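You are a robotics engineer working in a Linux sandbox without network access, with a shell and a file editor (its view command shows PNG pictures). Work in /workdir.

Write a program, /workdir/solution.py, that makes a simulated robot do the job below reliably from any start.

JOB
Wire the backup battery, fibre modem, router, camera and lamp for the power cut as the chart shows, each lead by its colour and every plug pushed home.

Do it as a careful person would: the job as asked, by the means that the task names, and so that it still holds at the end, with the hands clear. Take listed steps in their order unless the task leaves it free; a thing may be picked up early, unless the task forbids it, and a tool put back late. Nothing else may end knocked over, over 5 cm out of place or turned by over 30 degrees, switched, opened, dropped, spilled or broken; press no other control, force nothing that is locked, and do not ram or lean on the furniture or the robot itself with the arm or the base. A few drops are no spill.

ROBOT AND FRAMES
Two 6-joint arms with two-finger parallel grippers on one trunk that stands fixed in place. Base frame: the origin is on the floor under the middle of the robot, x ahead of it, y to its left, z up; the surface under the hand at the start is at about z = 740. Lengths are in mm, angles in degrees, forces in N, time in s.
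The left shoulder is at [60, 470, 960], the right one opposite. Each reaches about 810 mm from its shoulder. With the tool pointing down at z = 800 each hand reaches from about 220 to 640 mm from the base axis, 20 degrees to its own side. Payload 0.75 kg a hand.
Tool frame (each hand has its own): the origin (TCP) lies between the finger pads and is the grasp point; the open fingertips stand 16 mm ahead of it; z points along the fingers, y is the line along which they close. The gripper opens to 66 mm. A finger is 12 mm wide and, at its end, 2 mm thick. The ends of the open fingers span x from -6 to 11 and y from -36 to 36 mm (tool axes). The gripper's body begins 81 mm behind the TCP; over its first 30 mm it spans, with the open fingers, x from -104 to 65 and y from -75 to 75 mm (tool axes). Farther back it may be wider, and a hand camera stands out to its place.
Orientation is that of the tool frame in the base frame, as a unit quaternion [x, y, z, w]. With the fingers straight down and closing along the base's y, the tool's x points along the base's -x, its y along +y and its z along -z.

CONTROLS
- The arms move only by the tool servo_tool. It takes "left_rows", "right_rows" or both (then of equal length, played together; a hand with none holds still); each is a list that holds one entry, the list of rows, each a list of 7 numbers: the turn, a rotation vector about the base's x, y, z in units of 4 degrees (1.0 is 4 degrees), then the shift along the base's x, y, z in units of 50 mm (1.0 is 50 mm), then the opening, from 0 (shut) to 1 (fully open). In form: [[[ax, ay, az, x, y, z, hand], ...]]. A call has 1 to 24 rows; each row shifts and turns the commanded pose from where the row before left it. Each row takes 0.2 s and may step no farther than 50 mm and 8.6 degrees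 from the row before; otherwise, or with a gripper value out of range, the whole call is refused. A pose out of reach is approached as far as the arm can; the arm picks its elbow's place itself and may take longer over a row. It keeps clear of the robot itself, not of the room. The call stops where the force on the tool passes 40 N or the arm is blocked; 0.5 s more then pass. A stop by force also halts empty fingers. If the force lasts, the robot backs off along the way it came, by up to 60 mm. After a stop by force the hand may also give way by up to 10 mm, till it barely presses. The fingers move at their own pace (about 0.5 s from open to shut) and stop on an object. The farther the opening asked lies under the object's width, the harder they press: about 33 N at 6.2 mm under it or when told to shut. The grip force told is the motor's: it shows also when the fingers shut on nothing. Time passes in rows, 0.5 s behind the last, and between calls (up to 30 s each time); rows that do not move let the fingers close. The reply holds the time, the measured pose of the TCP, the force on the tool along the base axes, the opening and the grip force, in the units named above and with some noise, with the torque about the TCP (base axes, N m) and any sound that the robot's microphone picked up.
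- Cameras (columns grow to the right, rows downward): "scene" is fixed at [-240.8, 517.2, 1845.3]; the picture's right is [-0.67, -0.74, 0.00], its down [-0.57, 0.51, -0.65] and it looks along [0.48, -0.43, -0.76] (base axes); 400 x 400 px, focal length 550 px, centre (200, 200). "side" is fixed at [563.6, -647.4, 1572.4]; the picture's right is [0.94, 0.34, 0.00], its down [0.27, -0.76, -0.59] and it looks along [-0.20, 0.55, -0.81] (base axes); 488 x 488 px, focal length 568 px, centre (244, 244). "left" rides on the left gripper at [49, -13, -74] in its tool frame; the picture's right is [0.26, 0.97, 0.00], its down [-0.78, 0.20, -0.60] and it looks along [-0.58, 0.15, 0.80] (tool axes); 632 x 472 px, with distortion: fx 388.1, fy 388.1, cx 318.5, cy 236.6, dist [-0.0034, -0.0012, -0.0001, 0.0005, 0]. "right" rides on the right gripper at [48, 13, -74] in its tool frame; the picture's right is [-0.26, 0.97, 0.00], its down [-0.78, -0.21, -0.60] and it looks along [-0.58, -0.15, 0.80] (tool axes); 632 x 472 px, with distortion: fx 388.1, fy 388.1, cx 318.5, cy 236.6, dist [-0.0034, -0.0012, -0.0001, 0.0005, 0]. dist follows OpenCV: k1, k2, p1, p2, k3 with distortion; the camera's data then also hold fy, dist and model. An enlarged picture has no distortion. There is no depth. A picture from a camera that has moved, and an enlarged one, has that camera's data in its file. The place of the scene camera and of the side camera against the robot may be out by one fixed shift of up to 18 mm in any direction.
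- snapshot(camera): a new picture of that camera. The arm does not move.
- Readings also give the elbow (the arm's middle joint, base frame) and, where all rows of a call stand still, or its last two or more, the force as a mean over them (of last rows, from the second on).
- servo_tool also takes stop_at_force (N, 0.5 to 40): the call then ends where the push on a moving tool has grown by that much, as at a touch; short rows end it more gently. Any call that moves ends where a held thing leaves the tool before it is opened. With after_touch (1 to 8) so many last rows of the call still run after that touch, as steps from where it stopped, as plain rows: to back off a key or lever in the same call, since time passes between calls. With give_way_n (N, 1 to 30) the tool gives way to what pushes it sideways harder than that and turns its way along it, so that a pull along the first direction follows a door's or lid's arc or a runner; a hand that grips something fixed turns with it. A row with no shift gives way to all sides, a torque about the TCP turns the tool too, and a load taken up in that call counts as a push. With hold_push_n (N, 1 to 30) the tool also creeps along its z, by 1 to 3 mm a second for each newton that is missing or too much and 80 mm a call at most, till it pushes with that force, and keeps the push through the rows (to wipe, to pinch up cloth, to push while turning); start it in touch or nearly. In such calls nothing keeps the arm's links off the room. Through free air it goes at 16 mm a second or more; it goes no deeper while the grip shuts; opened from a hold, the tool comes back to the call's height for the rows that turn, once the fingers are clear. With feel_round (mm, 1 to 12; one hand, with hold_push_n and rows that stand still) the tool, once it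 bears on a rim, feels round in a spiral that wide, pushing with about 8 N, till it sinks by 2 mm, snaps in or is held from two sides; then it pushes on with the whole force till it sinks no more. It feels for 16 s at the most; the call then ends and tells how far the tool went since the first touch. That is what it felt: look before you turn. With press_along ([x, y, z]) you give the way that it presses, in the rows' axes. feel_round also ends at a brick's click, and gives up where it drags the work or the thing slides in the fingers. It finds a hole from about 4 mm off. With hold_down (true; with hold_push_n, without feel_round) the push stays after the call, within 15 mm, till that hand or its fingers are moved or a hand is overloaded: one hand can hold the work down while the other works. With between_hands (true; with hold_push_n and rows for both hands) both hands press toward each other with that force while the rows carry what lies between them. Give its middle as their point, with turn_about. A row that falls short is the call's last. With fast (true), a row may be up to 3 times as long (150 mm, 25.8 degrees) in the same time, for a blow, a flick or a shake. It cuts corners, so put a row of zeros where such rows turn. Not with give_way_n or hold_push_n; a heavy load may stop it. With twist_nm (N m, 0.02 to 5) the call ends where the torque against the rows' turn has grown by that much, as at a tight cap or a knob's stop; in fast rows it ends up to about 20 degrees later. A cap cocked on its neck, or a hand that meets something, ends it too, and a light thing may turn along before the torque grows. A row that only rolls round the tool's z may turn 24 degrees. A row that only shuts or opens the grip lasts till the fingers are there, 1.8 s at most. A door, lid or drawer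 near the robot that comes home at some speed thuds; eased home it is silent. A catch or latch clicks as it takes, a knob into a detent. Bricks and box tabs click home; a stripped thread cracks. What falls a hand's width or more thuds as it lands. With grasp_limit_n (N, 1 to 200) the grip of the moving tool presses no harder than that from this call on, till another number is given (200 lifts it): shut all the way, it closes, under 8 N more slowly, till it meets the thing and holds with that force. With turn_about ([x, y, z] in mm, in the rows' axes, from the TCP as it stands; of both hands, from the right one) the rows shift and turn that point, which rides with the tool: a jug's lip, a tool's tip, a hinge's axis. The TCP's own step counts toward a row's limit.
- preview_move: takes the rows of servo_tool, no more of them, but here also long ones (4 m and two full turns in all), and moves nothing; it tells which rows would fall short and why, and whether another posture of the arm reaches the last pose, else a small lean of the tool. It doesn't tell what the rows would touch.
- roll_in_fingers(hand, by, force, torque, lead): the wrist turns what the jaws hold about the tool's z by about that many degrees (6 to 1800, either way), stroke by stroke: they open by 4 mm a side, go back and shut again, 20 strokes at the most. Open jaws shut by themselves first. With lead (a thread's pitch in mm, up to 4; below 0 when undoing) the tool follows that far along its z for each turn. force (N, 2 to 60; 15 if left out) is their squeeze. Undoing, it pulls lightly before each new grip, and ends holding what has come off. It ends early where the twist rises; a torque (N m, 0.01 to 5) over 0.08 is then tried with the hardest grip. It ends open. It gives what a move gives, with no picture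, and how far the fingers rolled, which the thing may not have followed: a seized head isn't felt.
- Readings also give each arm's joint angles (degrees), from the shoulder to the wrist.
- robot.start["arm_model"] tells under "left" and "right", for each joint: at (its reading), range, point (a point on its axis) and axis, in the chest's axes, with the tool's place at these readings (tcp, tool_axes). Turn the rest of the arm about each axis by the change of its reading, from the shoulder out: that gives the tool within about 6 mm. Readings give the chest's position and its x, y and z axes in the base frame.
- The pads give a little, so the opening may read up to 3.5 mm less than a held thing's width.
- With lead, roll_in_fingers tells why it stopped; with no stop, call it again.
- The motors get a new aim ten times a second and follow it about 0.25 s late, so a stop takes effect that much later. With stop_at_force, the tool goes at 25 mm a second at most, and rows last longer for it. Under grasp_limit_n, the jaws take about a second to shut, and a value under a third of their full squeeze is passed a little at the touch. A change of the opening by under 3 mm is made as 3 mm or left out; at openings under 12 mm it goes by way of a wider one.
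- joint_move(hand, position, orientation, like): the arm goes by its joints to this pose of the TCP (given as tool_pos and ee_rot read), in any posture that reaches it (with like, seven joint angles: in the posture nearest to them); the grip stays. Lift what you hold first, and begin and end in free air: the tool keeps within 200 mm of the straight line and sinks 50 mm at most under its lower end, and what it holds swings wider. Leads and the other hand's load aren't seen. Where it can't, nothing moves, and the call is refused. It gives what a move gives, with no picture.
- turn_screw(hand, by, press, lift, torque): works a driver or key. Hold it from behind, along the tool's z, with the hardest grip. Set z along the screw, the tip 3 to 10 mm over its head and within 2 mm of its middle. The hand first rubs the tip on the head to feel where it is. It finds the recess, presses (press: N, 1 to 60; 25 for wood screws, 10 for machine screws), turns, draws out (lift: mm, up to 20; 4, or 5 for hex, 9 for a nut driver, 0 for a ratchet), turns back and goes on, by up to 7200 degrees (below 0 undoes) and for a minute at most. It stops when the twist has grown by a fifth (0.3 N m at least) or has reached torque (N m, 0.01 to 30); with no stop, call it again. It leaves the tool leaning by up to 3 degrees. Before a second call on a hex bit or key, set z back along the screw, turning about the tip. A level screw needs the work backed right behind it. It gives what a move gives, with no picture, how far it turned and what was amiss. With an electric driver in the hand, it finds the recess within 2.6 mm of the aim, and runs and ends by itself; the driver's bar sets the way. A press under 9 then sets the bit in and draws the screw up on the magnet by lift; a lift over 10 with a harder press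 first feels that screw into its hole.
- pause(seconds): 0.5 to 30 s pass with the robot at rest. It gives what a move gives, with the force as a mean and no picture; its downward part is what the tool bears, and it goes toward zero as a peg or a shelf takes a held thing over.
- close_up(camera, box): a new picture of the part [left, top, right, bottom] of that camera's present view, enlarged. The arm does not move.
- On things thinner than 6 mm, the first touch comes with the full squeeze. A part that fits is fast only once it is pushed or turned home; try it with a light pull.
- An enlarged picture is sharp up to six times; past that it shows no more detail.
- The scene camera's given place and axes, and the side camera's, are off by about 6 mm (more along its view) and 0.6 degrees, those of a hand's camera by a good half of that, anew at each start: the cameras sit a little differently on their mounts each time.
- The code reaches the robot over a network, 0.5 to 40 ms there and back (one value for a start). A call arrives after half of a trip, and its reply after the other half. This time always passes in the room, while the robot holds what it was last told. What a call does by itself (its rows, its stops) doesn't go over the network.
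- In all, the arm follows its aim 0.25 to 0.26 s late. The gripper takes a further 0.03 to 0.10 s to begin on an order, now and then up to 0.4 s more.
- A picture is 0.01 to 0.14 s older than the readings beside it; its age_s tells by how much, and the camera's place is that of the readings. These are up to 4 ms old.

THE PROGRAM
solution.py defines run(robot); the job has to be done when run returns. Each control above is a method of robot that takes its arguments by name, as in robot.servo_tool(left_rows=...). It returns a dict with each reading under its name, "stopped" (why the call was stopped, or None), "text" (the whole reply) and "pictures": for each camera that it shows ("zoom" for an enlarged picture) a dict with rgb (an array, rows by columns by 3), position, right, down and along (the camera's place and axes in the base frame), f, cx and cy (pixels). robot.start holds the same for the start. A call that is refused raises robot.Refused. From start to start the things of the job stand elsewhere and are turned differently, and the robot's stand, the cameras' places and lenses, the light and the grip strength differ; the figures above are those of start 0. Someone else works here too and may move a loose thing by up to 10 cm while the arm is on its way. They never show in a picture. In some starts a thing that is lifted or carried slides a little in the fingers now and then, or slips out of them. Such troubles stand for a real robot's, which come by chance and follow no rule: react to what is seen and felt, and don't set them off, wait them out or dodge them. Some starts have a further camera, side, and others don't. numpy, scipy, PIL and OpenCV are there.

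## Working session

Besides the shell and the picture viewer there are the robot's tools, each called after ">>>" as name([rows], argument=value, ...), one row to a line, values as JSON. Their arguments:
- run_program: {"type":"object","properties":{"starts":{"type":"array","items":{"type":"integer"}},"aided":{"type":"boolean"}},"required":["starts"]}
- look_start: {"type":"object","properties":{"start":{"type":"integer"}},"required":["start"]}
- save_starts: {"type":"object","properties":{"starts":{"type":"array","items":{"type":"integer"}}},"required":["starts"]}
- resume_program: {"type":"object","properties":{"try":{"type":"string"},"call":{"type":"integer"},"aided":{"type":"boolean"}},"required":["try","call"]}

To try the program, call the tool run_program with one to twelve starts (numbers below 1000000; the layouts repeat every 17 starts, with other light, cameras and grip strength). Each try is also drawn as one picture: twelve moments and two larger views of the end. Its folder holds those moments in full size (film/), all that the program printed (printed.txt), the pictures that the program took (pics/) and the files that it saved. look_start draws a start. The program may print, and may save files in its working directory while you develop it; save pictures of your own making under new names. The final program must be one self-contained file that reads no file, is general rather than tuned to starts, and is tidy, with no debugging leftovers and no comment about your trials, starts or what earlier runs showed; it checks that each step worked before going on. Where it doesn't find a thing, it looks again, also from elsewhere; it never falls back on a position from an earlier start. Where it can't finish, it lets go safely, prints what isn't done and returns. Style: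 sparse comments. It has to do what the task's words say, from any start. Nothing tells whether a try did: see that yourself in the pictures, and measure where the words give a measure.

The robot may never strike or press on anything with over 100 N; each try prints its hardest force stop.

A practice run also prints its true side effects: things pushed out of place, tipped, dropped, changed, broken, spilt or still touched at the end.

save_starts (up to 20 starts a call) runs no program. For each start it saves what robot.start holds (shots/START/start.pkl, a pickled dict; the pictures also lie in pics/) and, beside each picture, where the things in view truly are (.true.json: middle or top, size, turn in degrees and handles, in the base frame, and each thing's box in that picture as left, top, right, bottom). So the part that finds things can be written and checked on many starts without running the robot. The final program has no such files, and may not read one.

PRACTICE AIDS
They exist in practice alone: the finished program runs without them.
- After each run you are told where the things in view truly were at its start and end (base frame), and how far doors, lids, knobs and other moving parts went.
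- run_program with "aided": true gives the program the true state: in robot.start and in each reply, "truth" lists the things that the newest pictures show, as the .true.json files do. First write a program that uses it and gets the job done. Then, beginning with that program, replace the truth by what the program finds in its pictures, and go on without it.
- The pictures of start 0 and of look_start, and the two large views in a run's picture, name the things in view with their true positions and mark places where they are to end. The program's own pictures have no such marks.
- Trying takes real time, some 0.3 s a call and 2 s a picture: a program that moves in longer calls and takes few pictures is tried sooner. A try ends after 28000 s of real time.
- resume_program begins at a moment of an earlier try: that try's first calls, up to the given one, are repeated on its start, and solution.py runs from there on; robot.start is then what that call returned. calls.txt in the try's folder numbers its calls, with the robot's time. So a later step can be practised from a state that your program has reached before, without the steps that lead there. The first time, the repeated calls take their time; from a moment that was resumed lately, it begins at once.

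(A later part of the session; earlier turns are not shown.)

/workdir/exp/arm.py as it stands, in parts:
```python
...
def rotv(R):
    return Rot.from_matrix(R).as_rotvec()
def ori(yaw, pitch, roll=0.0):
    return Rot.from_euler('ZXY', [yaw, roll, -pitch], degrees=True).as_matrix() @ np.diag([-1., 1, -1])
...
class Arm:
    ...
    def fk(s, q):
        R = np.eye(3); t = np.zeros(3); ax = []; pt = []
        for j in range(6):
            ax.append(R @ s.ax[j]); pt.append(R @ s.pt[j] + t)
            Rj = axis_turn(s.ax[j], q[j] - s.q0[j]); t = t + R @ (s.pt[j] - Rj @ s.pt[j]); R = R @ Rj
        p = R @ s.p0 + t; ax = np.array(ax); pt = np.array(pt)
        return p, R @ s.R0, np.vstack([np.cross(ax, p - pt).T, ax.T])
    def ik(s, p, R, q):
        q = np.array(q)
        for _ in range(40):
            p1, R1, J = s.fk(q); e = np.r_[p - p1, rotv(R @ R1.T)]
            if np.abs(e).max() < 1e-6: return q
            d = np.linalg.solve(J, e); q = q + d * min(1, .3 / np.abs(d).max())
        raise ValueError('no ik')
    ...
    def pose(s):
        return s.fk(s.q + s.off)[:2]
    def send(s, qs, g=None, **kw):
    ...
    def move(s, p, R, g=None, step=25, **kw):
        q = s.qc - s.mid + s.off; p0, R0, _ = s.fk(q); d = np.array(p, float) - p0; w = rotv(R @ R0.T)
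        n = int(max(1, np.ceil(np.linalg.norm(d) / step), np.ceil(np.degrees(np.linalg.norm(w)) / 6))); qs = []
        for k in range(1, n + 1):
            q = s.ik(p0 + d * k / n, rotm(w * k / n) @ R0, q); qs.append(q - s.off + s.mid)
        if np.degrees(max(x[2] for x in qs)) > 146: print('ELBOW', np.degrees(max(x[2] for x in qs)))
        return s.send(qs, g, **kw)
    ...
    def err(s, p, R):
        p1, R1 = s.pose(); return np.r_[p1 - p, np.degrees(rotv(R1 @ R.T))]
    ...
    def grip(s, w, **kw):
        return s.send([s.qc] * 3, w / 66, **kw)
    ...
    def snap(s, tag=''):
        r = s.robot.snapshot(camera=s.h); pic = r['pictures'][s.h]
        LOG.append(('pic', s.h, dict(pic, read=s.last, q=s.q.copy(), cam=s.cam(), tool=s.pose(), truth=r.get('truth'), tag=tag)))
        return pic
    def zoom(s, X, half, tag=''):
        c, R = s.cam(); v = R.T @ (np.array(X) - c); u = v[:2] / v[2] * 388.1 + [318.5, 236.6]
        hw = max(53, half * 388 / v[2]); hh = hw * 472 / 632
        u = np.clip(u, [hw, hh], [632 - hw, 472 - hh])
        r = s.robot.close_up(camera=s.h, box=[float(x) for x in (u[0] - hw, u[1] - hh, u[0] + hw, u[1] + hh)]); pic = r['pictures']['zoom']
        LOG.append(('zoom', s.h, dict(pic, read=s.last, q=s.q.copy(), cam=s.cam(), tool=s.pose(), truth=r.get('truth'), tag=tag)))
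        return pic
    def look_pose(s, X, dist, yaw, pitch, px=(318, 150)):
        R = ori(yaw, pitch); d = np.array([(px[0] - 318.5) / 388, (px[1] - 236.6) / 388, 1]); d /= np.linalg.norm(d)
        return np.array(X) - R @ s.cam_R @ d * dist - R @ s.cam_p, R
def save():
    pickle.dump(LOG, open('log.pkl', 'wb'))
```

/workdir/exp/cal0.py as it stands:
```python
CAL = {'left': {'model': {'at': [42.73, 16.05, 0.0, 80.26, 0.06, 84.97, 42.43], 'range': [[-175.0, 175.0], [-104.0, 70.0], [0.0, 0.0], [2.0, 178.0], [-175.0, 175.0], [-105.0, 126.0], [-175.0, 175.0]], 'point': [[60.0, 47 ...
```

```bash
cd /workdir; cat runs/006_start0/calls.txt | sed -n 28,42p; cat >> exp/arm.py <<'E'
KJ = np.array([64., 280, 260, 45, 120, 10])
def resume(arms, run, clock):
    L = pickle.load(open('/workdir/runs/%s/log.pkl' % run, 'rb'))
    for a in arms:
        M = [r for k, h, r in L if k == 'move' and h == a.h and r['clock'] <= clock + .01]
        if M: a.qc = M[-1]['qc'].copy()
def lead(a, q, F, at):
    p, R, J = a.fk(q + a.off); J = J.copy(); J[:3] /= 1000
    return J.T @ np.r_[F, np.cross((at - p) / 1000, F)] / KJ
E
cat > exp/e6.py <<'E'
def run(robot):
    L, Rr = Arm(robot, 'left', CAL['left']), Arm(robot, 'right', CAL['right'])
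    resume([L, Rr], '006_start0', robot.start['clock'])
    try:
        a = L; pit = 25; a.g = 0
        S = np.array([488.7, 297.6, 780.1]); tip = np.array([-20.27, -1.7, 22.54])
        R1 = ori(.24, pit); h = S - R1 @ tip
        print(a.err(h, R1), np.degrees(a.qc - a.q), a.F)
        mid = a.qc - a.q - lead(a, a.q, np.array([6., 0, 0]), S); print(np.degrees(mid))
        for f in [8, 10, 12, 14, 16, 18, 20, 22, 24, 26, 28, 30, 32, 34, 36, 38]:
            x = a.err(h, R1)[0] + 1.5
            q = a.ik(h + [x, 0, 0], R1, a.q + a.off) - a.off
            qc = q + mid + lead(a, q, np.array([f, 0., 0]), S)
            r = a.send([(a.qc + qc) / 2, qc, qc, qc])
            print(f, a.err(h, R1), a.F, a.M, a.width)
            if r['stopped']: break
            if f % 4 == 0: Rr.zoom(S - [10, 0, 0], 20)
        a.snap(); Rr.zoom(S - [10, 0, 0], 20)
    finally:
        save()
E
cat exp/arm.py exp/cal0.py exp/e6.py > solution.py
```

```text
28 31.9 s close_up
29 32.7 s servo_tool
30 33.8 s servo_tool
31 35.0 s servo_tool
32 36.1 s servo_tool
33 37.2 s servo_tool
34 38.3 s servo_tool
35 38.4 s snapshot
36 38.4 s close_up
37 38.4 s close_up
38 39.6 s servo_tool
39 40.7 s servo_tool
40 40.7 s close_up
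41 41.9 s servo_tool
42 43.0 s servo_tool
```

>>> resume_program(try="006_start0", call=39, aided=true)

```text
start 0: the program ran to its end; ended at 62 s after 26 calls; force stops 0; side effects: wj yellow lead a is still touched; picture: runs/007_start0/film.png
truly, at the start (base frame, mm): yellow lead middle [422.0, 44.0, 743.0]; yellow plug middle [397.0, 228.0, 746.0], turned 7.0 degrees; yellow plug middle [463.0, -135.0, 746.0], turned -160.0 degrees; white lead middle [426.0, -112.0, 743.0]; white plug middle [401.0, 89.0, 745.0], turned 8.0 degrees; white plug middle [454.0, -309.0, 744.0], turned -171.0 degrees; black lead middle [361.0, -13.0, 743.0]; black plug middle [346.0, 189.0, 746.0], turned 4.0 degrees; black plug middle [372.0, -216.0, 746.0], turned -176.0 degrees; green lead middle [321.0, -222.0, 743.0]; green plug middle [322.0, 4.0, 745.0], turned 0.0 degrees; green plug middle [318.0, -447.0, 744.0], turned 180.0 degrees; red lead middle [286.0, 9.0, 743.0]; red plug middle [280.0, 257.0, 746.0], turned 1.0 degrees; red plug middle [269.0, -238.0, 746.0], turned 169.0 degrees; blue lead middle [299.0, -136.0, 743.0]
truly, at the end (base frame, mm): yellow lead middle [400.0, 173.0, 755.0]; yellow plug middle [480.0, 298.0, 780.0], turned -90.0 degrees; yellow plug middle [426.0, -1.0, 746.0], turned -155.0 degrees; white lead middle [426.0, -112.0, 743.0]; white plug middle [401.0, 89.0, 745.0], turned 8.0 degrees; white plug middle [454.0, -309.0, 744.0], turned -171.0 degrees; black lead middle [361.0, -13.0, 743.0]; black plug middle [346.0, 189.0, 746.0], turned 4.0 degrees; black plug middle [372.0, -216.0, 746.0], turned -176.0 degrees; green lead middle [321.0, -222.0, 743.0]; green plug middle [322.0, 4.0, 745.0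], turned 0.0 degrees; green plug middle [318.0, -447.0, 744.0], turned 180.0 degrees; red lead middle [286.0, 9.0, 743.0]; red plug middle [280.0, 257.0, 746.0], turned 1.0 degrees; red plug middle [269.0, -238.0, 746.0], turned 169.0 degrees; blue lead middle [299.0, -136.0, 743.0]
[-0.89 -0.07 -0.36 -0.32  0.09  0.18] [-0.12  1.29 -1.83  0.01  0.71 -0.26] [-7.6  2.7  1.5]
[ 0.81  1.48 -1.33  0.42  0.97 -0.3 ]
8 [ 1.04  0.82 -0.45  0.3  -0.03 -0.38] [-8.99  3.1   3.06] [-0.1   0.01 -0.07] 12.9
10 [ 3.22  0.32 -0.36  0.24  0.2  -0.04] [-11.07   2.93   2.23] [ 0.03  0.08 -0.02] 12.9
12 [ 5.58  0.33 -0.54  0.55  0.21 -0.07] [-13.64   2.47   5.31] [0.09 0.21 0.06] 12.9
14 [ 6.17  0.44 -0.37  0.72  0.43 -0.28] [-19.28   4.13   6.46] [0.19 0.2  0.09] 12.9
16 [ 7.75  0.55 -0.75  0.55  0.17 -0.09] [-19.07   3.48   6.26] [0.18 0.2  0.09] 12.9
  NOTE 48.8 None ['heard: snap']
18 [10.22  0.56 -0.41  0.25  0.26 -0.05] [-19.78   3.3    2.74] [-0.14 -0.01 -0.02] 12.9
20 [10.5   0.55 -0.56  0.6   0.29 -0.  ] [-26.03   4.39   7.91] [-0.16 -0.03 -0.15] 12.9
22 [10.56  0.53 -0.56  0.68  0.5  -0.06] [-28.65   4.79   6.18] [-0.19 -0.12 -0.06] 12.9
24 [10.76  0.62 -0.78  0.68  0.45  0.07] [-28.01   1.69   8.12] [0.12 0.17 0.08] 12.9
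26 [10.62  0.74 -1.11  0.56  0.77 -0.2 ] [-30.15   2.81   5.51] [-0.16 -0.05 -0.03] 12.9
28 [10.75  0.82 -1.25  0.66  0.64 -0.06] [-30.69   1.51   6.78] [-0.12  0.16  0.1 ] 12.9
30 [10.93  0.83 -1.36  0.65  0.58 -0.05] [-29.42  -2.01   8.46] [0.21 0.72 0.23] 12.9
32 [10.94  0.81 -1.38  0.63  0.69 -0.29] [-34.38   0.62   7.57] [0.07 0.27 0.12] 12.9
34 [11.04  0.89 -1.37  0.53  0.72 -0.19] [-32.74  -1.7    6.47] [0.26 0.46 0.14] 12.9
36 [11.13  0.92 -1.35  0.56  0.62 -0.06] [-36.5    0.33   8.18] [-0.16  0.46  0.14] 12.9
38 [11.15  1.02 -1.49  0.55  0.62 -0.09] [-38.64  -1.37   7.12] [0.2  0.65 0.16] 12.9
```

```bash
cd /workdir; cat > exp/e7.py <<'E'
def run(robot):
    L, Rr = Arm(robot, 'left', CAL['left']), Arm(robot, 'right', CAL['right'])
    try:
        L.move([400, 260, 960], ori(0, 0))
        p, R = Rr.look_pose([400, 260, 1050], 560, 90, 55, (318, 200)); print(p)
        Rr.move([330, -250, 1020], ori(45, 25)); Rr.move(p, R)
        for yaw, w in ((0, 66), (0, 25), (-90, 25), (-90, 66), (90, 25), (45, 25), (-45, 25), (-135, 25), (125, 25)):
            L.move([400, 260, 960], ori(yaw, 0), g=w / 66); L.grip(w)
            Rr.zoom([400, 260, 1060], 200, tag=(L.pose(), w))
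        Rr.move([330, -330, 1000], ori(0, 0))
        L.move([330, 200, 900], ori(90, 0))
        for yaw, pit in ((90, 0), (90, 25), (0, 25), (0, 0), (-90, 25)):
          for z in (757, 800):
            for x in range(300, 150, -10):
                p0, R0, _ = L.fk(L.qc); d = np.array([x, 100, z]) - p0; w = np.degrees(rotv(ori(yaw, pit) @ R0.T))
                r = robot.preview_move(left_rows=[[[*map(float, w / 4), *map(float, d / 50), .4]]])
                if x == 300: print(r['text'], list(r))
                if 'short' in r['text']: print(yaw, pit, z, x, r['text']); break
    finally:
        save()
E
cat exp/arm.py exp/cal0.py exp/e7.py > solution.py
```

```text
(no output)
```

>>> run_program(starts=[0], aided=true)

```text
start 0: the program ran to its end; ended at 51 s after 127 calls; force stops 0; side effects: none; picture: runs/008_start0/film.png
truly, at the start (base frame, mm): yellow lead middle [422.0, 44.0, 743.0]; yellow plug middle [397.0, 228.0, 746.0], turned 7.0 degrees; yellow plug middle [463.0, -135.0, 746.0], turned -160.0 degrees; white lead middle [426.0, -112.0, 743.0]; white plug middle [401.0, 89.0, 745.0], turned 8.0 degrees; white plug middle [454.0, -309.0, 744.0], turned -171.0 degrees; black lead middle [361.0, -13.0, 743.0]; black plug middle [346.0, 189.0, 746.0], turned 4.0 degrees; black plug middle [372.0, -216.0, 746.0], turned -176.0 degrees; green lead middle [321.0, -222.0, 743.0]; green plug middle [322.0, 4.0, 745.0], turned 0.0 degrees; green plug middle [318.0, -447.0, 744.0], turned 180.0 degrees; red lead middle [286.0, 9.0, 743.0]; red plug middle [280.0, 257.0, 746.0], turned 1.0 degrees; red plug middle [269.0, -238.0, 746.0], turned 169.0 degrees; blue lead middle [299.0, -136.0, 743.0]
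truly, at the end (base frame, mm): yellow lead middle [422.0, 44.0, 743.0]; yellow plug middle [397.0, 228.0, 746.0], turned 7.0 degrees; yellow plug middle [463.0, -135.0, 746.0], turned -160.0 degrees; white lead middle [426.0, -112.0, 743.0]; white plug middle [401.0, 89.0, 745.0], turned 8.0 degrees; white plug middle [454.0, -309.0, 744.0], turned -171.0 degrees; black lead middle [361.0, -13.0, 743.0]; black plug middle [346.0, 189.0, 746.0], turned 4.0 degrees; black plug middle [372.0, -216.0, 746.0], turned -176.0 degrees; green lead middle [321.0, -222.0, 743.0]; green plug middle [322.0, 4.0, 745.0], turned 0.0 degrees; green plug middle [318.0, -447.0, 744.0], turned 180.0 degrees; red lead middle [286.0, 9.0, 743.0]; red plug middle [280.0, 257.0, 746.0], turned 1.0 degrees; red plug middle [269.0, -238.0, 746.0], turned 169.0 degrees; blue lead middle [299.0, -136.0, 743.0]
 can: row 13 (row 13: joint 6 at its end (1 is at the shoulder); short by 1.0 mm and 3.0 degrees)']
  NOTE 48.9 None ['left hand out of reach, approached as far as the arm can: row 1 (row 1: joint 6 at its end (1 is at the shoulder); short by 15.0 mm and 5.0 degrees)']
every row is in reach ['stopped', 'text', 'every row is in reach', 'truth', 'pictures']
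every row is in reach ['stopped', 'text', 'every row is in reach', 'truth', 'pictures']
every row is in reach ['stopped', 'text', 'every row is in reach', 'truth', 'pictures']
every row is in reach ['stopped', 'text', 'every row is in reach', 'truth', 'pictures']
left hand would fall short: row 1 (row 1: joint 6 at its end (1 is at the shoulder); short by 172.0 mm and 92.0 degrees; another posture of the arm reaches the last pose) ['stopped', 'text', 'left hand would fall short', 'truth', 'pictures']
0 25 757 300 left hand would fall short: row 1 (row 1: joint 6 at its end (1 is at the shoulder); short by 172.0 mm and 92.0 degrees; another posture of the arm reaches the last pose)
left hand would fall short: row 1 (row 1: joint 6 at its end (1 is at the shoulder); short by 140.0 mm and 92.0 degrees; another posture of the arm reaches the last pose) ['stopped', 'text', 'left hand would fall short', 'truth', 'pictures']
0 25 800 300 left hand would fall short: row 1 (row 1: joint 6 at its end (1 is at the shoulder); short by 140.0 mm and 92.0 degrees; another posture of the arm reaches the last pose)
left hand would fall short: row 1 (row 1: joint 6 at its end (1 is at the shoulder); short by 174.0 mm and 90.0 degrees; another posture of the arm reaches the last pose) ['stopped', 'text', 'left hand would fall short', 'truth', 'pictures']
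0 0 757 300 left hand would fall short: row 1 (row 1: joint 6 at its end (1 is at the shoulder); short by 174.0 mm and 90.0 degrees; another posture of the arm reaches the last pose)
left hand would fall short: row 1 (row 1: joint 6 at its end (1 is at the shoulder); short by 141.0 mm and 90.0 degrees; another posture of the arm reaches the last pose) ['stopped', 'text', 'left hand would fall short', 'truth', 'pictures']
0 0 800 300 left hand would fall short: row 1 (row 1: joint 6 at its end (1 is at the shoulder); short by 141.0 mm and 90.0 degrees; another posture of the arm reaches the last pose)
every row is in reach ['stopped', 'text', 'every row is in reach', 'truth', 'pictures']
every row is in reach ['stopped', 'text', 'every row is in reach', 'truth', 'pictures']
```

```bash
cd /workdir; cat runs/008_start0/printed.txt | sed 's/  */ /g' | cut -c1-350; cat > gv.py <<'E'
import pickle,numpy as np,cv2
L=pickle.load(open('runs/008_start0/log.pkl','rb'))
ims=[]
for k,h,p in L:
    if k=='zoom' and len(ims)<6:
        c,R=p['cam'];(t,Rt),w=p['tag']
        v=t-c;side=abs(Rt[:,1]@v)>abs(Rt[:,0]@v)
        e1=Rt[:,0] if side else Rt[:,1]
        a,z=np.meshgrid(np.arange(-150,150,.5),np.arange(-260,40,.5))
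        W=t+a[...,None]*e1+z[...,None]*Rt[:,2];q=(W-c)@R
        im=cv2.remap(p['rgb'],(q[...,0]/q[...,2]*p['f']+p['cx']-.5).astype('f4'),(q[...,1]/q[...,2]*p['f']+p['cy']-.5).astype('f4'),cv2.INTER_CUBIC)
        im=(255*(im[...,::-1]/255.)**.5).astype(np.uint8)
        for g in range(-140,150,20):cv2.line(im,(2*g+300,0),(2*g+300,600),(0,160,0),1);cv2.putText(im,str(g),(2*g+290,595),0,.35,(0,0,255))
        for g in range(-240,40,20):cv2.line(im,(0,2*g+520),(600,2*g+520),(0,160,0),1);cv2.putText(im,str(g),(0,2*g+518),0,.35,(0,0,255))
        cv2.putText(im,('x ' if side else 'y ')+str(w),(50,20),0,.7,(0,0,255),2);ims.append(im)
cv2.imwrite('v/a.png',np.vstack([np.hstack(ims[i:i+3]) for i in range(0,len(ims),3)]))
E
python3 gv.py
```

```text
[ 334.27 -216.37 1092.29]
 NOTE 42.8 None ['left hand out of reach, approached as far as the arm can: row 13 (row 13: joint 6 at its end (1 is at the shoulder); short by 1.0 mm and 3.0 degrees)']
 NOTE 48.9 None ['left hand out of reach, approached as far as the arm can: row 1 (row 1: joint 6 at its end (1 is at the shoulder); short by 15.0 mm and 5.0 degrees)']
every row is in reach ['stopped', 'text', 'every row is in reach', 'truth', 'pictures']
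every row is in reach ['stopped', 'text', 'every row is in reach', 'truth', 'pictures']
every row is in reach ['stopped', 'text', 'every row is in reach', 'truth', 'pictures']
every row is in reach ['stopped', 'text', 'every row is in reach', 'truth', 'pictures']
left hand would fall short: row 1 (row 1: joint 6 at its end (1 is at the shoulder); short by 172.0 mm and 92.0 degrees; another posture of the arm reaches the last pose) ['stopped', 'text', 'left hand would fall short', 'truth', 'pictures']
0 25 757 300 left hand would fall short: row 1 (row 1: joint 6 at its end (1 is at the shoulder); short by 172.0 mm and 92.0 degrees; another posture of the arm reaches the last pose)
left hand would fall short: row 1 (row 1: joint 6 at its end (1 is at the shoulder); short by 140.0 mm and 92.0 degrees; another posture of the arm reaches the last pose) ['stopped', 'text', 'left hand would fall short', 'truth', 'pictures']
0 25 800 300 left hand would fall short: row 1 (row 1: joint 6 at its end (1 is at the shoulder); short by 140.0 mm and 92.0 degrees; another posture of the arm reaches the last pose)
left hand would fall short: row 1 (row 1: joint 6 at its end (1 is at the shoulder); short by 174.0 mm and 90.0 degrees; another posture of the arm reaches the last pose) ['stopped', 'text', 'left hand would fall short', 'truth', 'pictures']
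0 0 757 300 left hand would fall short: row 1 (row 1: joint 6 at its end (1 is at the shoulder); short by 174.0 mm and 90.0 degrees; another posture of the arm reaches the last pose)
left hand would fall short: row 1 (row 1: joint 6 at its end (1 is at the shoulder); short by 141.0 mm and 90.0 degrees; another posture of the arm reaches the last pose) ['stopped', 'text', 'left hand would fall short', 'truth', 'pictures']
0 0 800 300 left hand would fall short: row 1 (row 1: joint 6 at its end (1 is at the shoulder); short by 141.0 mm and 90.0 degrees; another posture of the arm reaches the last pose)
every row is in reach ['stopped', 'text', 'every row is in reach', 'truth', 'pictures']
every row is in reach ['stopped', 'text', 'every row is in reach', 'truth', 'pictures']
```

View /workdir/v/a.png

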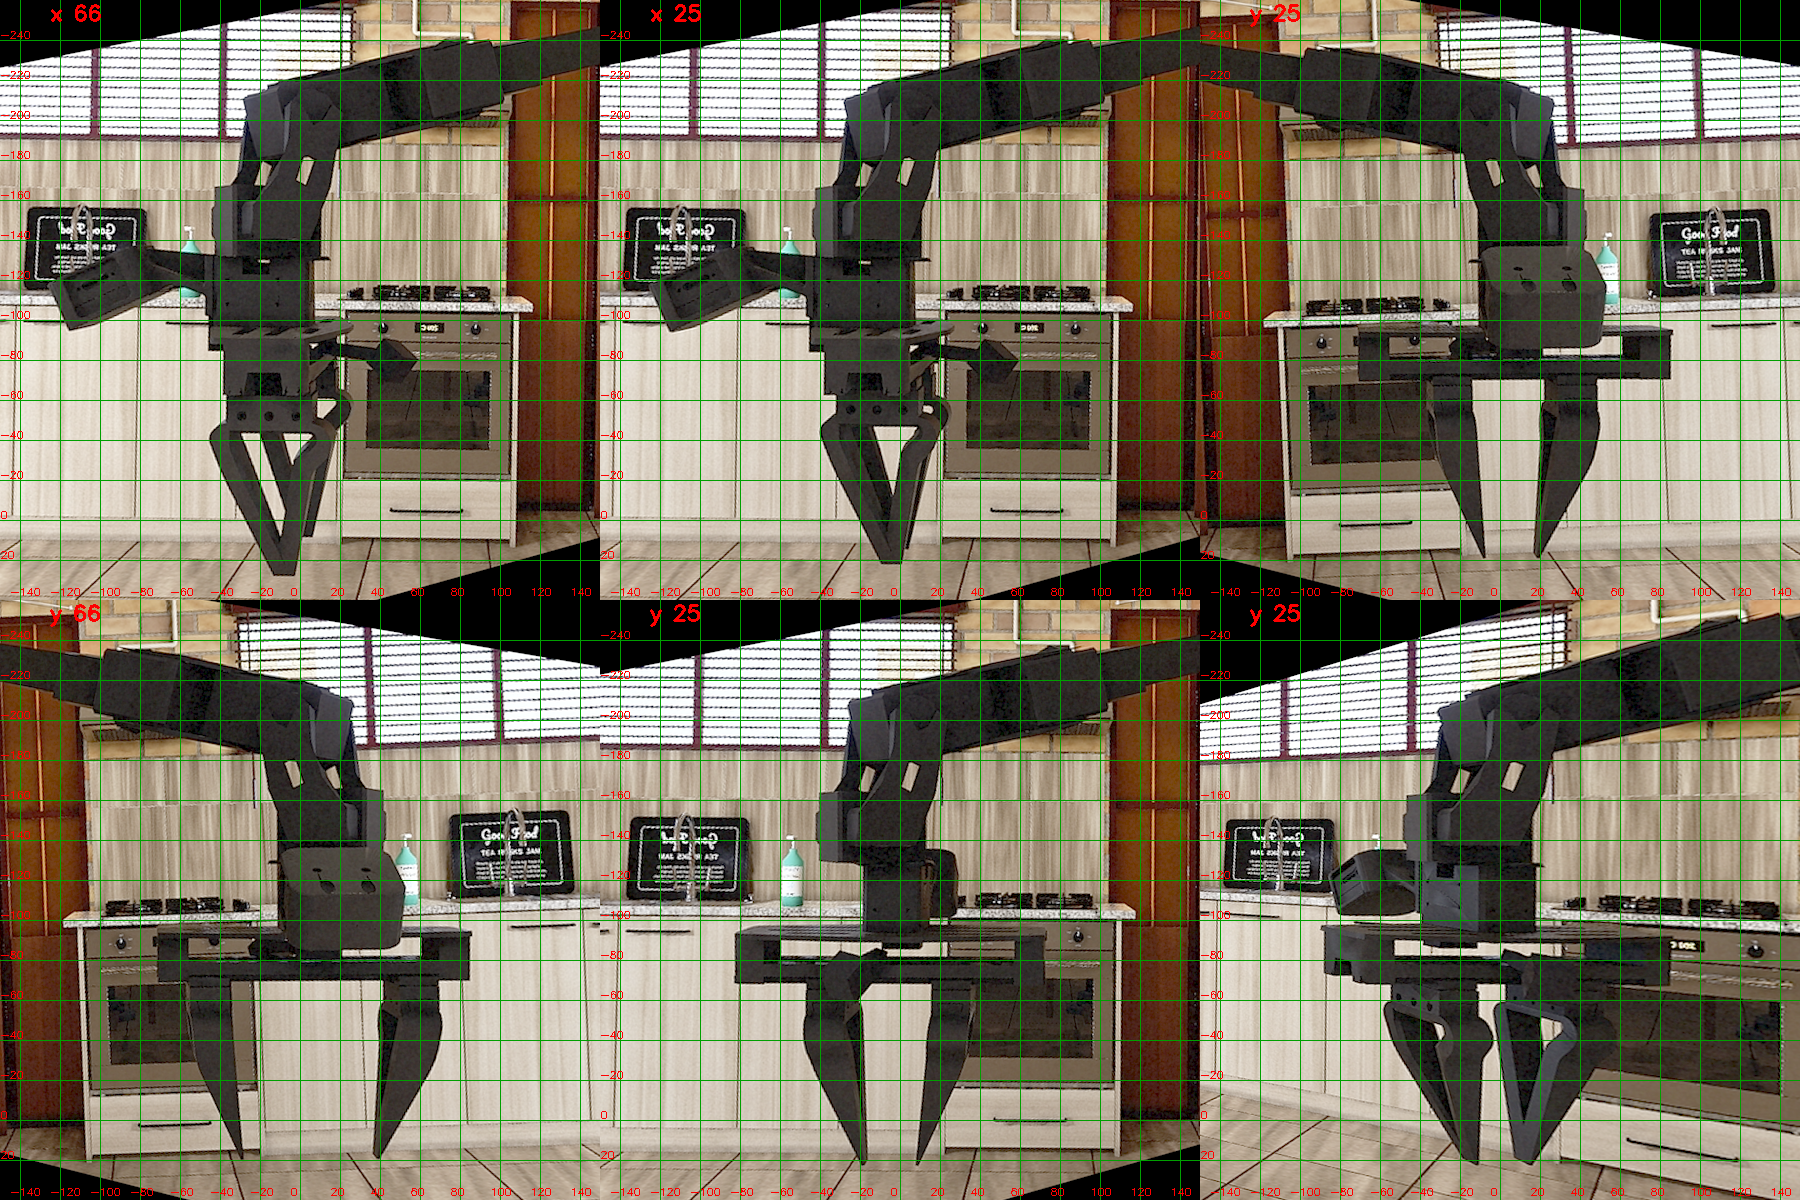

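```bash
cd /workdir && ls -la && ls exp runs v shots && cat exp/arm.py && cat exp/cal0.py
```

```text
total 143732
drwxr-xr-x  8 agent agent     4096 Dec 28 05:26 .
drwxr-xr-x 22 root  root      4096 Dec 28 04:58 ..
-rw-r--r--  1 agent agent     1127 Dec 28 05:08 an1.py
-rw-r--r--  1 agent agent      585 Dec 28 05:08 an2.py
-rw-r--r--  1 agent agent      989 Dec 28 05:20 an3.py
-rw-r--r--  1 agent agent     2423 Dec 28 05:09 ba.py
-rw-r--r--  1 agent agent 49119744 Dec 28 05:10 ba0.pkl
-rw-r--r--  1 agent agent 49203641 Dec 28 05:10 ba1.pkl
-rw-r--r--  1 agent agent     2168 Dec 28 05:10 ba2.py
-rw-r--r--  1 agent agent 48732262 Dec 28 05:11 board1.pkl
-rw-r--r--  1 agent agent     1283 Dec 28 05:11 board1.py
-rw-r--r--  1 agent agent     1198 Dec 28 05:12 board2.py
-rw-r--r--  1 agent agent     1949 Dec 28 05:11 cal1.py
drwxr-xr-x  2 agent agent     4096 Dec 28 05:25 exp
-rw-r--r--  1 agent agent      765 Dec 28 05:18 fv.py
-rw-r--r--  1 agent agent      495 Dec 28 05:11 gauge.pkl
-rw-r--r--  1 agent agent     1060 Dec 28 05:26 gv.py
-rw-r--r--  1 agent agent     1272 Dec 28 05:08 kin.py
-rw-r--r--  1 agent agent      723 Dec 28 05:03 m.py
-rw-r--r--  1 agent agent      785 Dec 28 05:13 mkcal.py
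-rw-r--r--  1 agent agent      779 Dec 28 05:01 montage.py
-rw-r--r--  1 agent agent      307 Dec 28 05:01 montage2.py
drwxr-xr-x  2 agent agent     4096 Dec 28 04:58 pics
-rw-r--r--  1 agent agent      986 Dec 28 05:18 pv.py
drwxr-xr-x  9 agent agent     4096 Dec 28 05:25 runs
drwxr-xr-x 19 agent agent     4096 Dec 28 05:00 shots
-rw-r--r--  1 agent agent     9589 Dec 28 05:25 solution.py
drwxr-xr-x  3 agent agent     4096 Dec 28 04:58 start0
-rw-r--r--  1 agent agent      459 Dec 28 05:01 tr.py
drwxr-xr-x  2 agent agent     4096 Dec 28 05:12 v
exp:
arm.py
base.py
cal0.py
e2.py
e3.py
e4.py
e5.py
e6.py
e7.py

runs:
002_start0
003_start0
004_start0
005_start0
006_start0
007_start0
008_start0

shots:
0
1
10
11
12
13
14
15
16
2
3
4
5
6
7
8
9

v:
a.png
b.png
hand0.png
hand1.png
hand2.png
mask.png
mosaic.png
scene0.png
scene1.png
scene2.png
side0.png
side1.png
side2.png
import numpy as np, pickle, time
from scipy.spatial.transform import Rotation as Rot
np.set_printoptions(precision=2, suppress=True, linewidth=170)

def rotm(v):
    return Rot.from_rotvec(v).as_matrix()
def rotv(R):
    return Rot.from_matrix(R).as_rotvec()
def ori(yaw, pitch, roll=0.0):
    return Rot.from_euler('ZXY', [yaw, roll, -pitch], degrees=True).as_matrix() @ np.diag([-1., 1, -1])
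def axis_turn(axis, a):
    x, y, z = axis; K = np.array([[0, -z, y], [z, 0, -x], [-y, x, 0]])
    return np.eye(3) + np.sin(a) * K + (1 - np.cos(a)) * K @ K
JI = [0, 1, 3, 4, 5, 6]
LOG = []
class Arm:
    def __init__(s, robot, h, cal):
        s.robot = robot; s.h = h; start = robot.start
        m = cal['model']
        c = np.array([0, 0, 960.])
        s.q0 = np.radians(np.array(m['at'])[JI])
        s.pt = np.array(m['point'])[JI] + c; s.ax = np.array(m['axis'])[JI]
        s.ax /= np.linalg.norm(s.ax, axis=1)[:, None]
        s.p0 = np.array(m['tcp']) + c; s.R0 = Rot.from_matrix(np.array(m['tool_axes']).T).as_matrix()
        s.off = np.radians(cal['off']); s.cam_p = np.array(cal['cam_p']); s.cam_R = np.array(cal['cam_R'])
        s.band = np.radians([.25, .55, .4, .15, .08, .3]); s.mid = np.zeros(6)
        s.read(start); s.qc = s.q.copy(); s.g = min(1, start[h + '_gripper_width'] / 66)
    def fk(s, q):
        R = np.eye(3); t = np.zeros(3); ax = []; pt = []
        for j in range(6):
            ax.append(R @ s.ax[j]); pt.append(R @ s.pt[j] + t)
            Rj = axis_turn(s.ax[j], q[j] - s.q0[j]); t = t + R @ (s.pt[j] - Rj @ s.pt[j]); R = R @ Rj
        p = R @ s.p0 + t; ax = np.array(ax); pt = np.array(pt)
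        return p, R @ s.R0, np.vstack([np.cross(ax, p - pt).T, ax.T])
    def ik(s, p, R, q):
        q = np.array(q)
        for _ in range(40):
            p1, R1, J = s.fk(q); e = np.r_[p - p1, rotv(R @ R1.T)]
            if np.abs(e).max() < 1e-6: return q
            d = np.linalg.solve(J, e); q = q + d * min(1, .3 / np.abs(d).max())
        raise ValueError('no ik')
    def read(s, r):
        h = s.h; s.last = r
        q = np.radians(np.array(r[h + '_joint angles'])[JI]); p, R, J = s.fk(q)
        e = np.r_[r[h + '_tool_pos'] - p, rotv(Rot.from_quat(r[h + '_ee_rot']).as_matrix() @ R.T)]
        w = np.r_[[1 / .08] * 3, [1 / .0007] * 3]
        A = np.vstack([J * w[:, None], np.eye(6) / .001])
        s.q = q + np.linalg.lstsq(A, np.r_[e * w, np.zeros(6)], rcond=None)[0]
        s.F = np.array(r.get(h + '_mean force', r[h + '_wrist_force'])); s.M = np.array(r[h + '_moment']); s.width = r[h + '_gripper_width']
    def pose(s):
        return s.fk(s.q + s.off)[:2]
    def send(s, qs, g=None, **kw):
        if g is not None: s.g = g
        for i in range(0, len(qs), 24):
            p0, R0, _ = s.fk(s.qc); rows = []
            for q in qs[i:i + 24]:
                p, R, _ = s.fk(q)
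                rows.append([*map(float, np.degrees(rotv(R @ R0.T)) / 4), *map(float, (p - p0) / 50), float(s.g)]); p0, R0 = p, R
            r = s.robot.servo_tool(**{s.h + '_rows': [rows]}, **kw)
            s.qc = q.copy(); s.read(r)
            LOG.append(('move', s.h, dict(r, qc=s.qc.copy(), q=s.q.copy(), kw=kw)))
            extra = [l for l in r['text'].split('\n') if not l.startswith(('left_', 'right_', 'chest', 'clock')) and 'joints allow' not in l]
            if extra or r['stopped']: print('  NOTE', r['clock'], r['stopped'], extra)
        return r
    def move(s, p, R, g=None, step=25, **kw):
        q = s.qc - s.mid + s.off; p0, R0, _ = s.fk(q); d = np.array(p, float) - p0; w = rotv(R @ R0.T)
        n = int(max(1, np.ceil(np.linalg.norm(d) / step), np.ceil(np.degrees(np.linalg.norm(w)) / 6))); qs = []
        for k in range(1, n + 1):
            q = s.ik(p0 + d * k / n, rotm(w * k / n) @ R0, q); qs.append(q - s.off + s.mid)
        if np.degrees(max(x[2] for x in qs)) > 146: print('ELBOW', np.degrees(max(x[2] for x in qs)))
        return s.send(qs, g, **kw)
    def nudge(s, p, R, rows=2, gain=.9, **kw):
        e = s.ik(np.array(p, float), R, s.q + s.off) - s.off - s.q
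        D = s.qc - s.q - s.mid; sg = np.sign(e)
        act = np.abs(e) > np.radians([.015, .015, .015, .04, .04, .08])
        slack = np.maximum(s.band * gain - sg * D, 0)
        qc = s.qc + act * (e + sg * slack); q0 = s.q.copy(); c0 = s.qc.copy()
        r = s.send([c0 + (qc - c0) * (k + 1) / rows for k in range(rows)] + [qc], **kw)
        mv = (s.q - q0) * sg > np.radians([.05, .05, .05, .15, .15, .2])
        s.mid = np.where(mv & act, s.qc - s.q - sg * s.band, s.mid)
        return r
    def err(s, p, R):
        p1, R1 = s.pose(); return np.r_[p1 - p, np.degrees(rotv(R1 @ R.T))]
    def settle(s, p, R, tol=.4, n=5, verbose=False):
        for i in range(n):
            e = s.err(p, R)
            if verbose: print('   settle', e, np.degrees(s.mid))
            if np.linalg.norm(e[:3]) < tol and np.linalg.norm(e[3:]) < .4: break
            s.nudge(p, R)
        return s.err(p, R)
    def grip(s, w, **kw):
        return s.send([s.qc] * 3, w / 66, **kw)
    def cam(s):
        p, R = s.pose(); return p + R @ s.cam_p, R @ s.cam_R
    def snap(s, tag=''):
        r = s.robot.snapshot(camera=s.h); pic = r['pictures'][s.h]
        LOG.append(('pic', s.h, dict(pic, read=s.last, q=s.q.copy(), cam=s.cam(), tool=s.pose(), truth=r.get('truth'), tag=tag)))
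        return pic
    def zoom(s, X, half, tag=''):
        c, R = s.cam(); v = R.T @ (np.array(X) - c); u = v[:2] / v[2] * 388.1 + [318.5, 236.6]
        hw = max(53, half * 388 / v[2]); hh = hw * 472 / 632
        u = np.clip(u, [hw, hh], [632 - hw, 472 - hh])
        r = s.robot.close_up(camera=s.h, box=[float(x) for x in (u[0] - hw, u[1] - hh, u[0] + hw, u[1] + hh)]); pic = r['pictures']['zoom']
        LOG.append(('zoom', s.h, dict(pic, read=s.last, q=s.q.copy(), cam=s.cam(), tool=s.pose(), truth=r.get('truth'), tag=tag)))
        return pic
    def look_pose(s, X, dist, yaw, pitch, px=(318, 150)):
        R = ori(yaw, pitch); d = np.array([(px[0] - 318.5) / 388, (px[1] - 236.6) / 388, 1]); d /= np.linalg.norm(d)
        return np.array(X) - R @ s.cam_R @ d * dist - R @ s.cam_p, R
def save():
    pickle.dump(LOG, open('log.pkl', 'wb'))
KJ = np.array([64., 280, 260, 45, 120, 10])
def resume(arms, run, clock):
    L = pickle.load(open('/workdir/runs/%s/log.pkl' % run, 'rb'))
    for a in arms:
        M = [r for k, h, r in L if k == 'move' and h == a.h and r['clock'] <= clock + .01]
        if M: a.qc = M[-1]['qc'].copy()
def lead(a, q, F, at):
    p, R, J = a.fk(q + a.off); J = J.copy(); J[:3] /= 1000
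    return J.T @ np.r_[F, np.cross((at - p) / 1000, F)] / KJ
CAL = {'left': {'model': {'at': [42.73, 16.05, 0.0, 80.26, 0.06, 84.97, 42.43], 'range': [[-175.0, 175.0], [-104.0, 70.0], [0.0, 0.0], [2.0, 178.0], [-175.0, 175.0], [-105.0, 126.0], [-175.0, 175.0]], 'point': [[60.0, 470.0, -48.1], [60.0, 470.0, 0.0], [60.0, 470.0, 0.0], [163.0, 374.9, 271.8], [309.0, 240.0, 249.9], [382.0, 172.5, 238.9], [380.2, 174.0, 134.2]], 'axis': [[0.0, 0.0, -1.0], [0.6786, 0.7345, 0.0], [0.0, 0.0, 0.0], [0.6786, 0.7345, 0.0], [-0.7301, 0.6745, 0.1099], [0.6785, 0.7346, -0.001], [0.017, -0.0143, 0.9998]], 'slides': [False, False, False, False, False, False, False], 'tcp': [378.7, 175.4, 39.2], 'tool_axes': [[-0.9999, 0.0043, 0.0163], [0.0045, 0.9999, 0.0143], [-0.0162, 0.0143, -0.9998]]}, 'off': [-0.04, 0.06, 0.22, -0.61, 0.41, -0.44], 'cam_p': [48.95, -18.13, -76.97], 'cam_R': [[0.25613, -0.77543, -0.57716], [0.96664, 0.20585, 0.15241], [0.00063, -0.59694, 0.80229]]}, 'right': {'model': {'at': [50.61, 9.32, 0.0, 83.54, 0.08, 88.28, 50.36], 'range': [[-175.0, 175.0], [-104.0, 70.0], [0.0, 0.0], [2.0, 178.0], [-175.0, 175.0], [-105.0, 126.0], [-175.0, 175.0]], 'point': [[60.0, -470.0, -48.0], [60.0, -470.0, 0.0], [60.0, -470.0, 0.0], [128.1, -387.0, 286.4], [254.9, -232.7, 276.4], [318.3, -155.5, 271.4], [316.8, -157.0, 166.7]], 'axis': [[0.0, 0.0, 1.0], [-0.7728, 0.6346, 0.0], [0.0, 0.0, 0.0], [-0.7728, 0.6346, 0.0], [0.6338, 0.7719, -0.0499], [-0.7728, 0.6347, 0.0014], [-0.0137, -0.0145, -0.9998]], 'slides': [False, False, False, False, False, False, False], 'tcp': [315.6, -158.4, 71.7], 'tool_axes': [[-0.9999, -0.0034, 0.013], [-0.0035, 0.9999, -0.0145], [-0.0129, -0.0145, -0.9998]]}, 'off': [2.0, 0.25, -0.35, -5.72, -0.43, 1.58], 'cam_p': [41.72, 10.99, -64.21], 'cam_R': [[-0.25545,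 -0.77626, -0.57634], [0.96682, -0.20272, -0.15548], [0.00386, -0.59693, 0.80229]]}}
```

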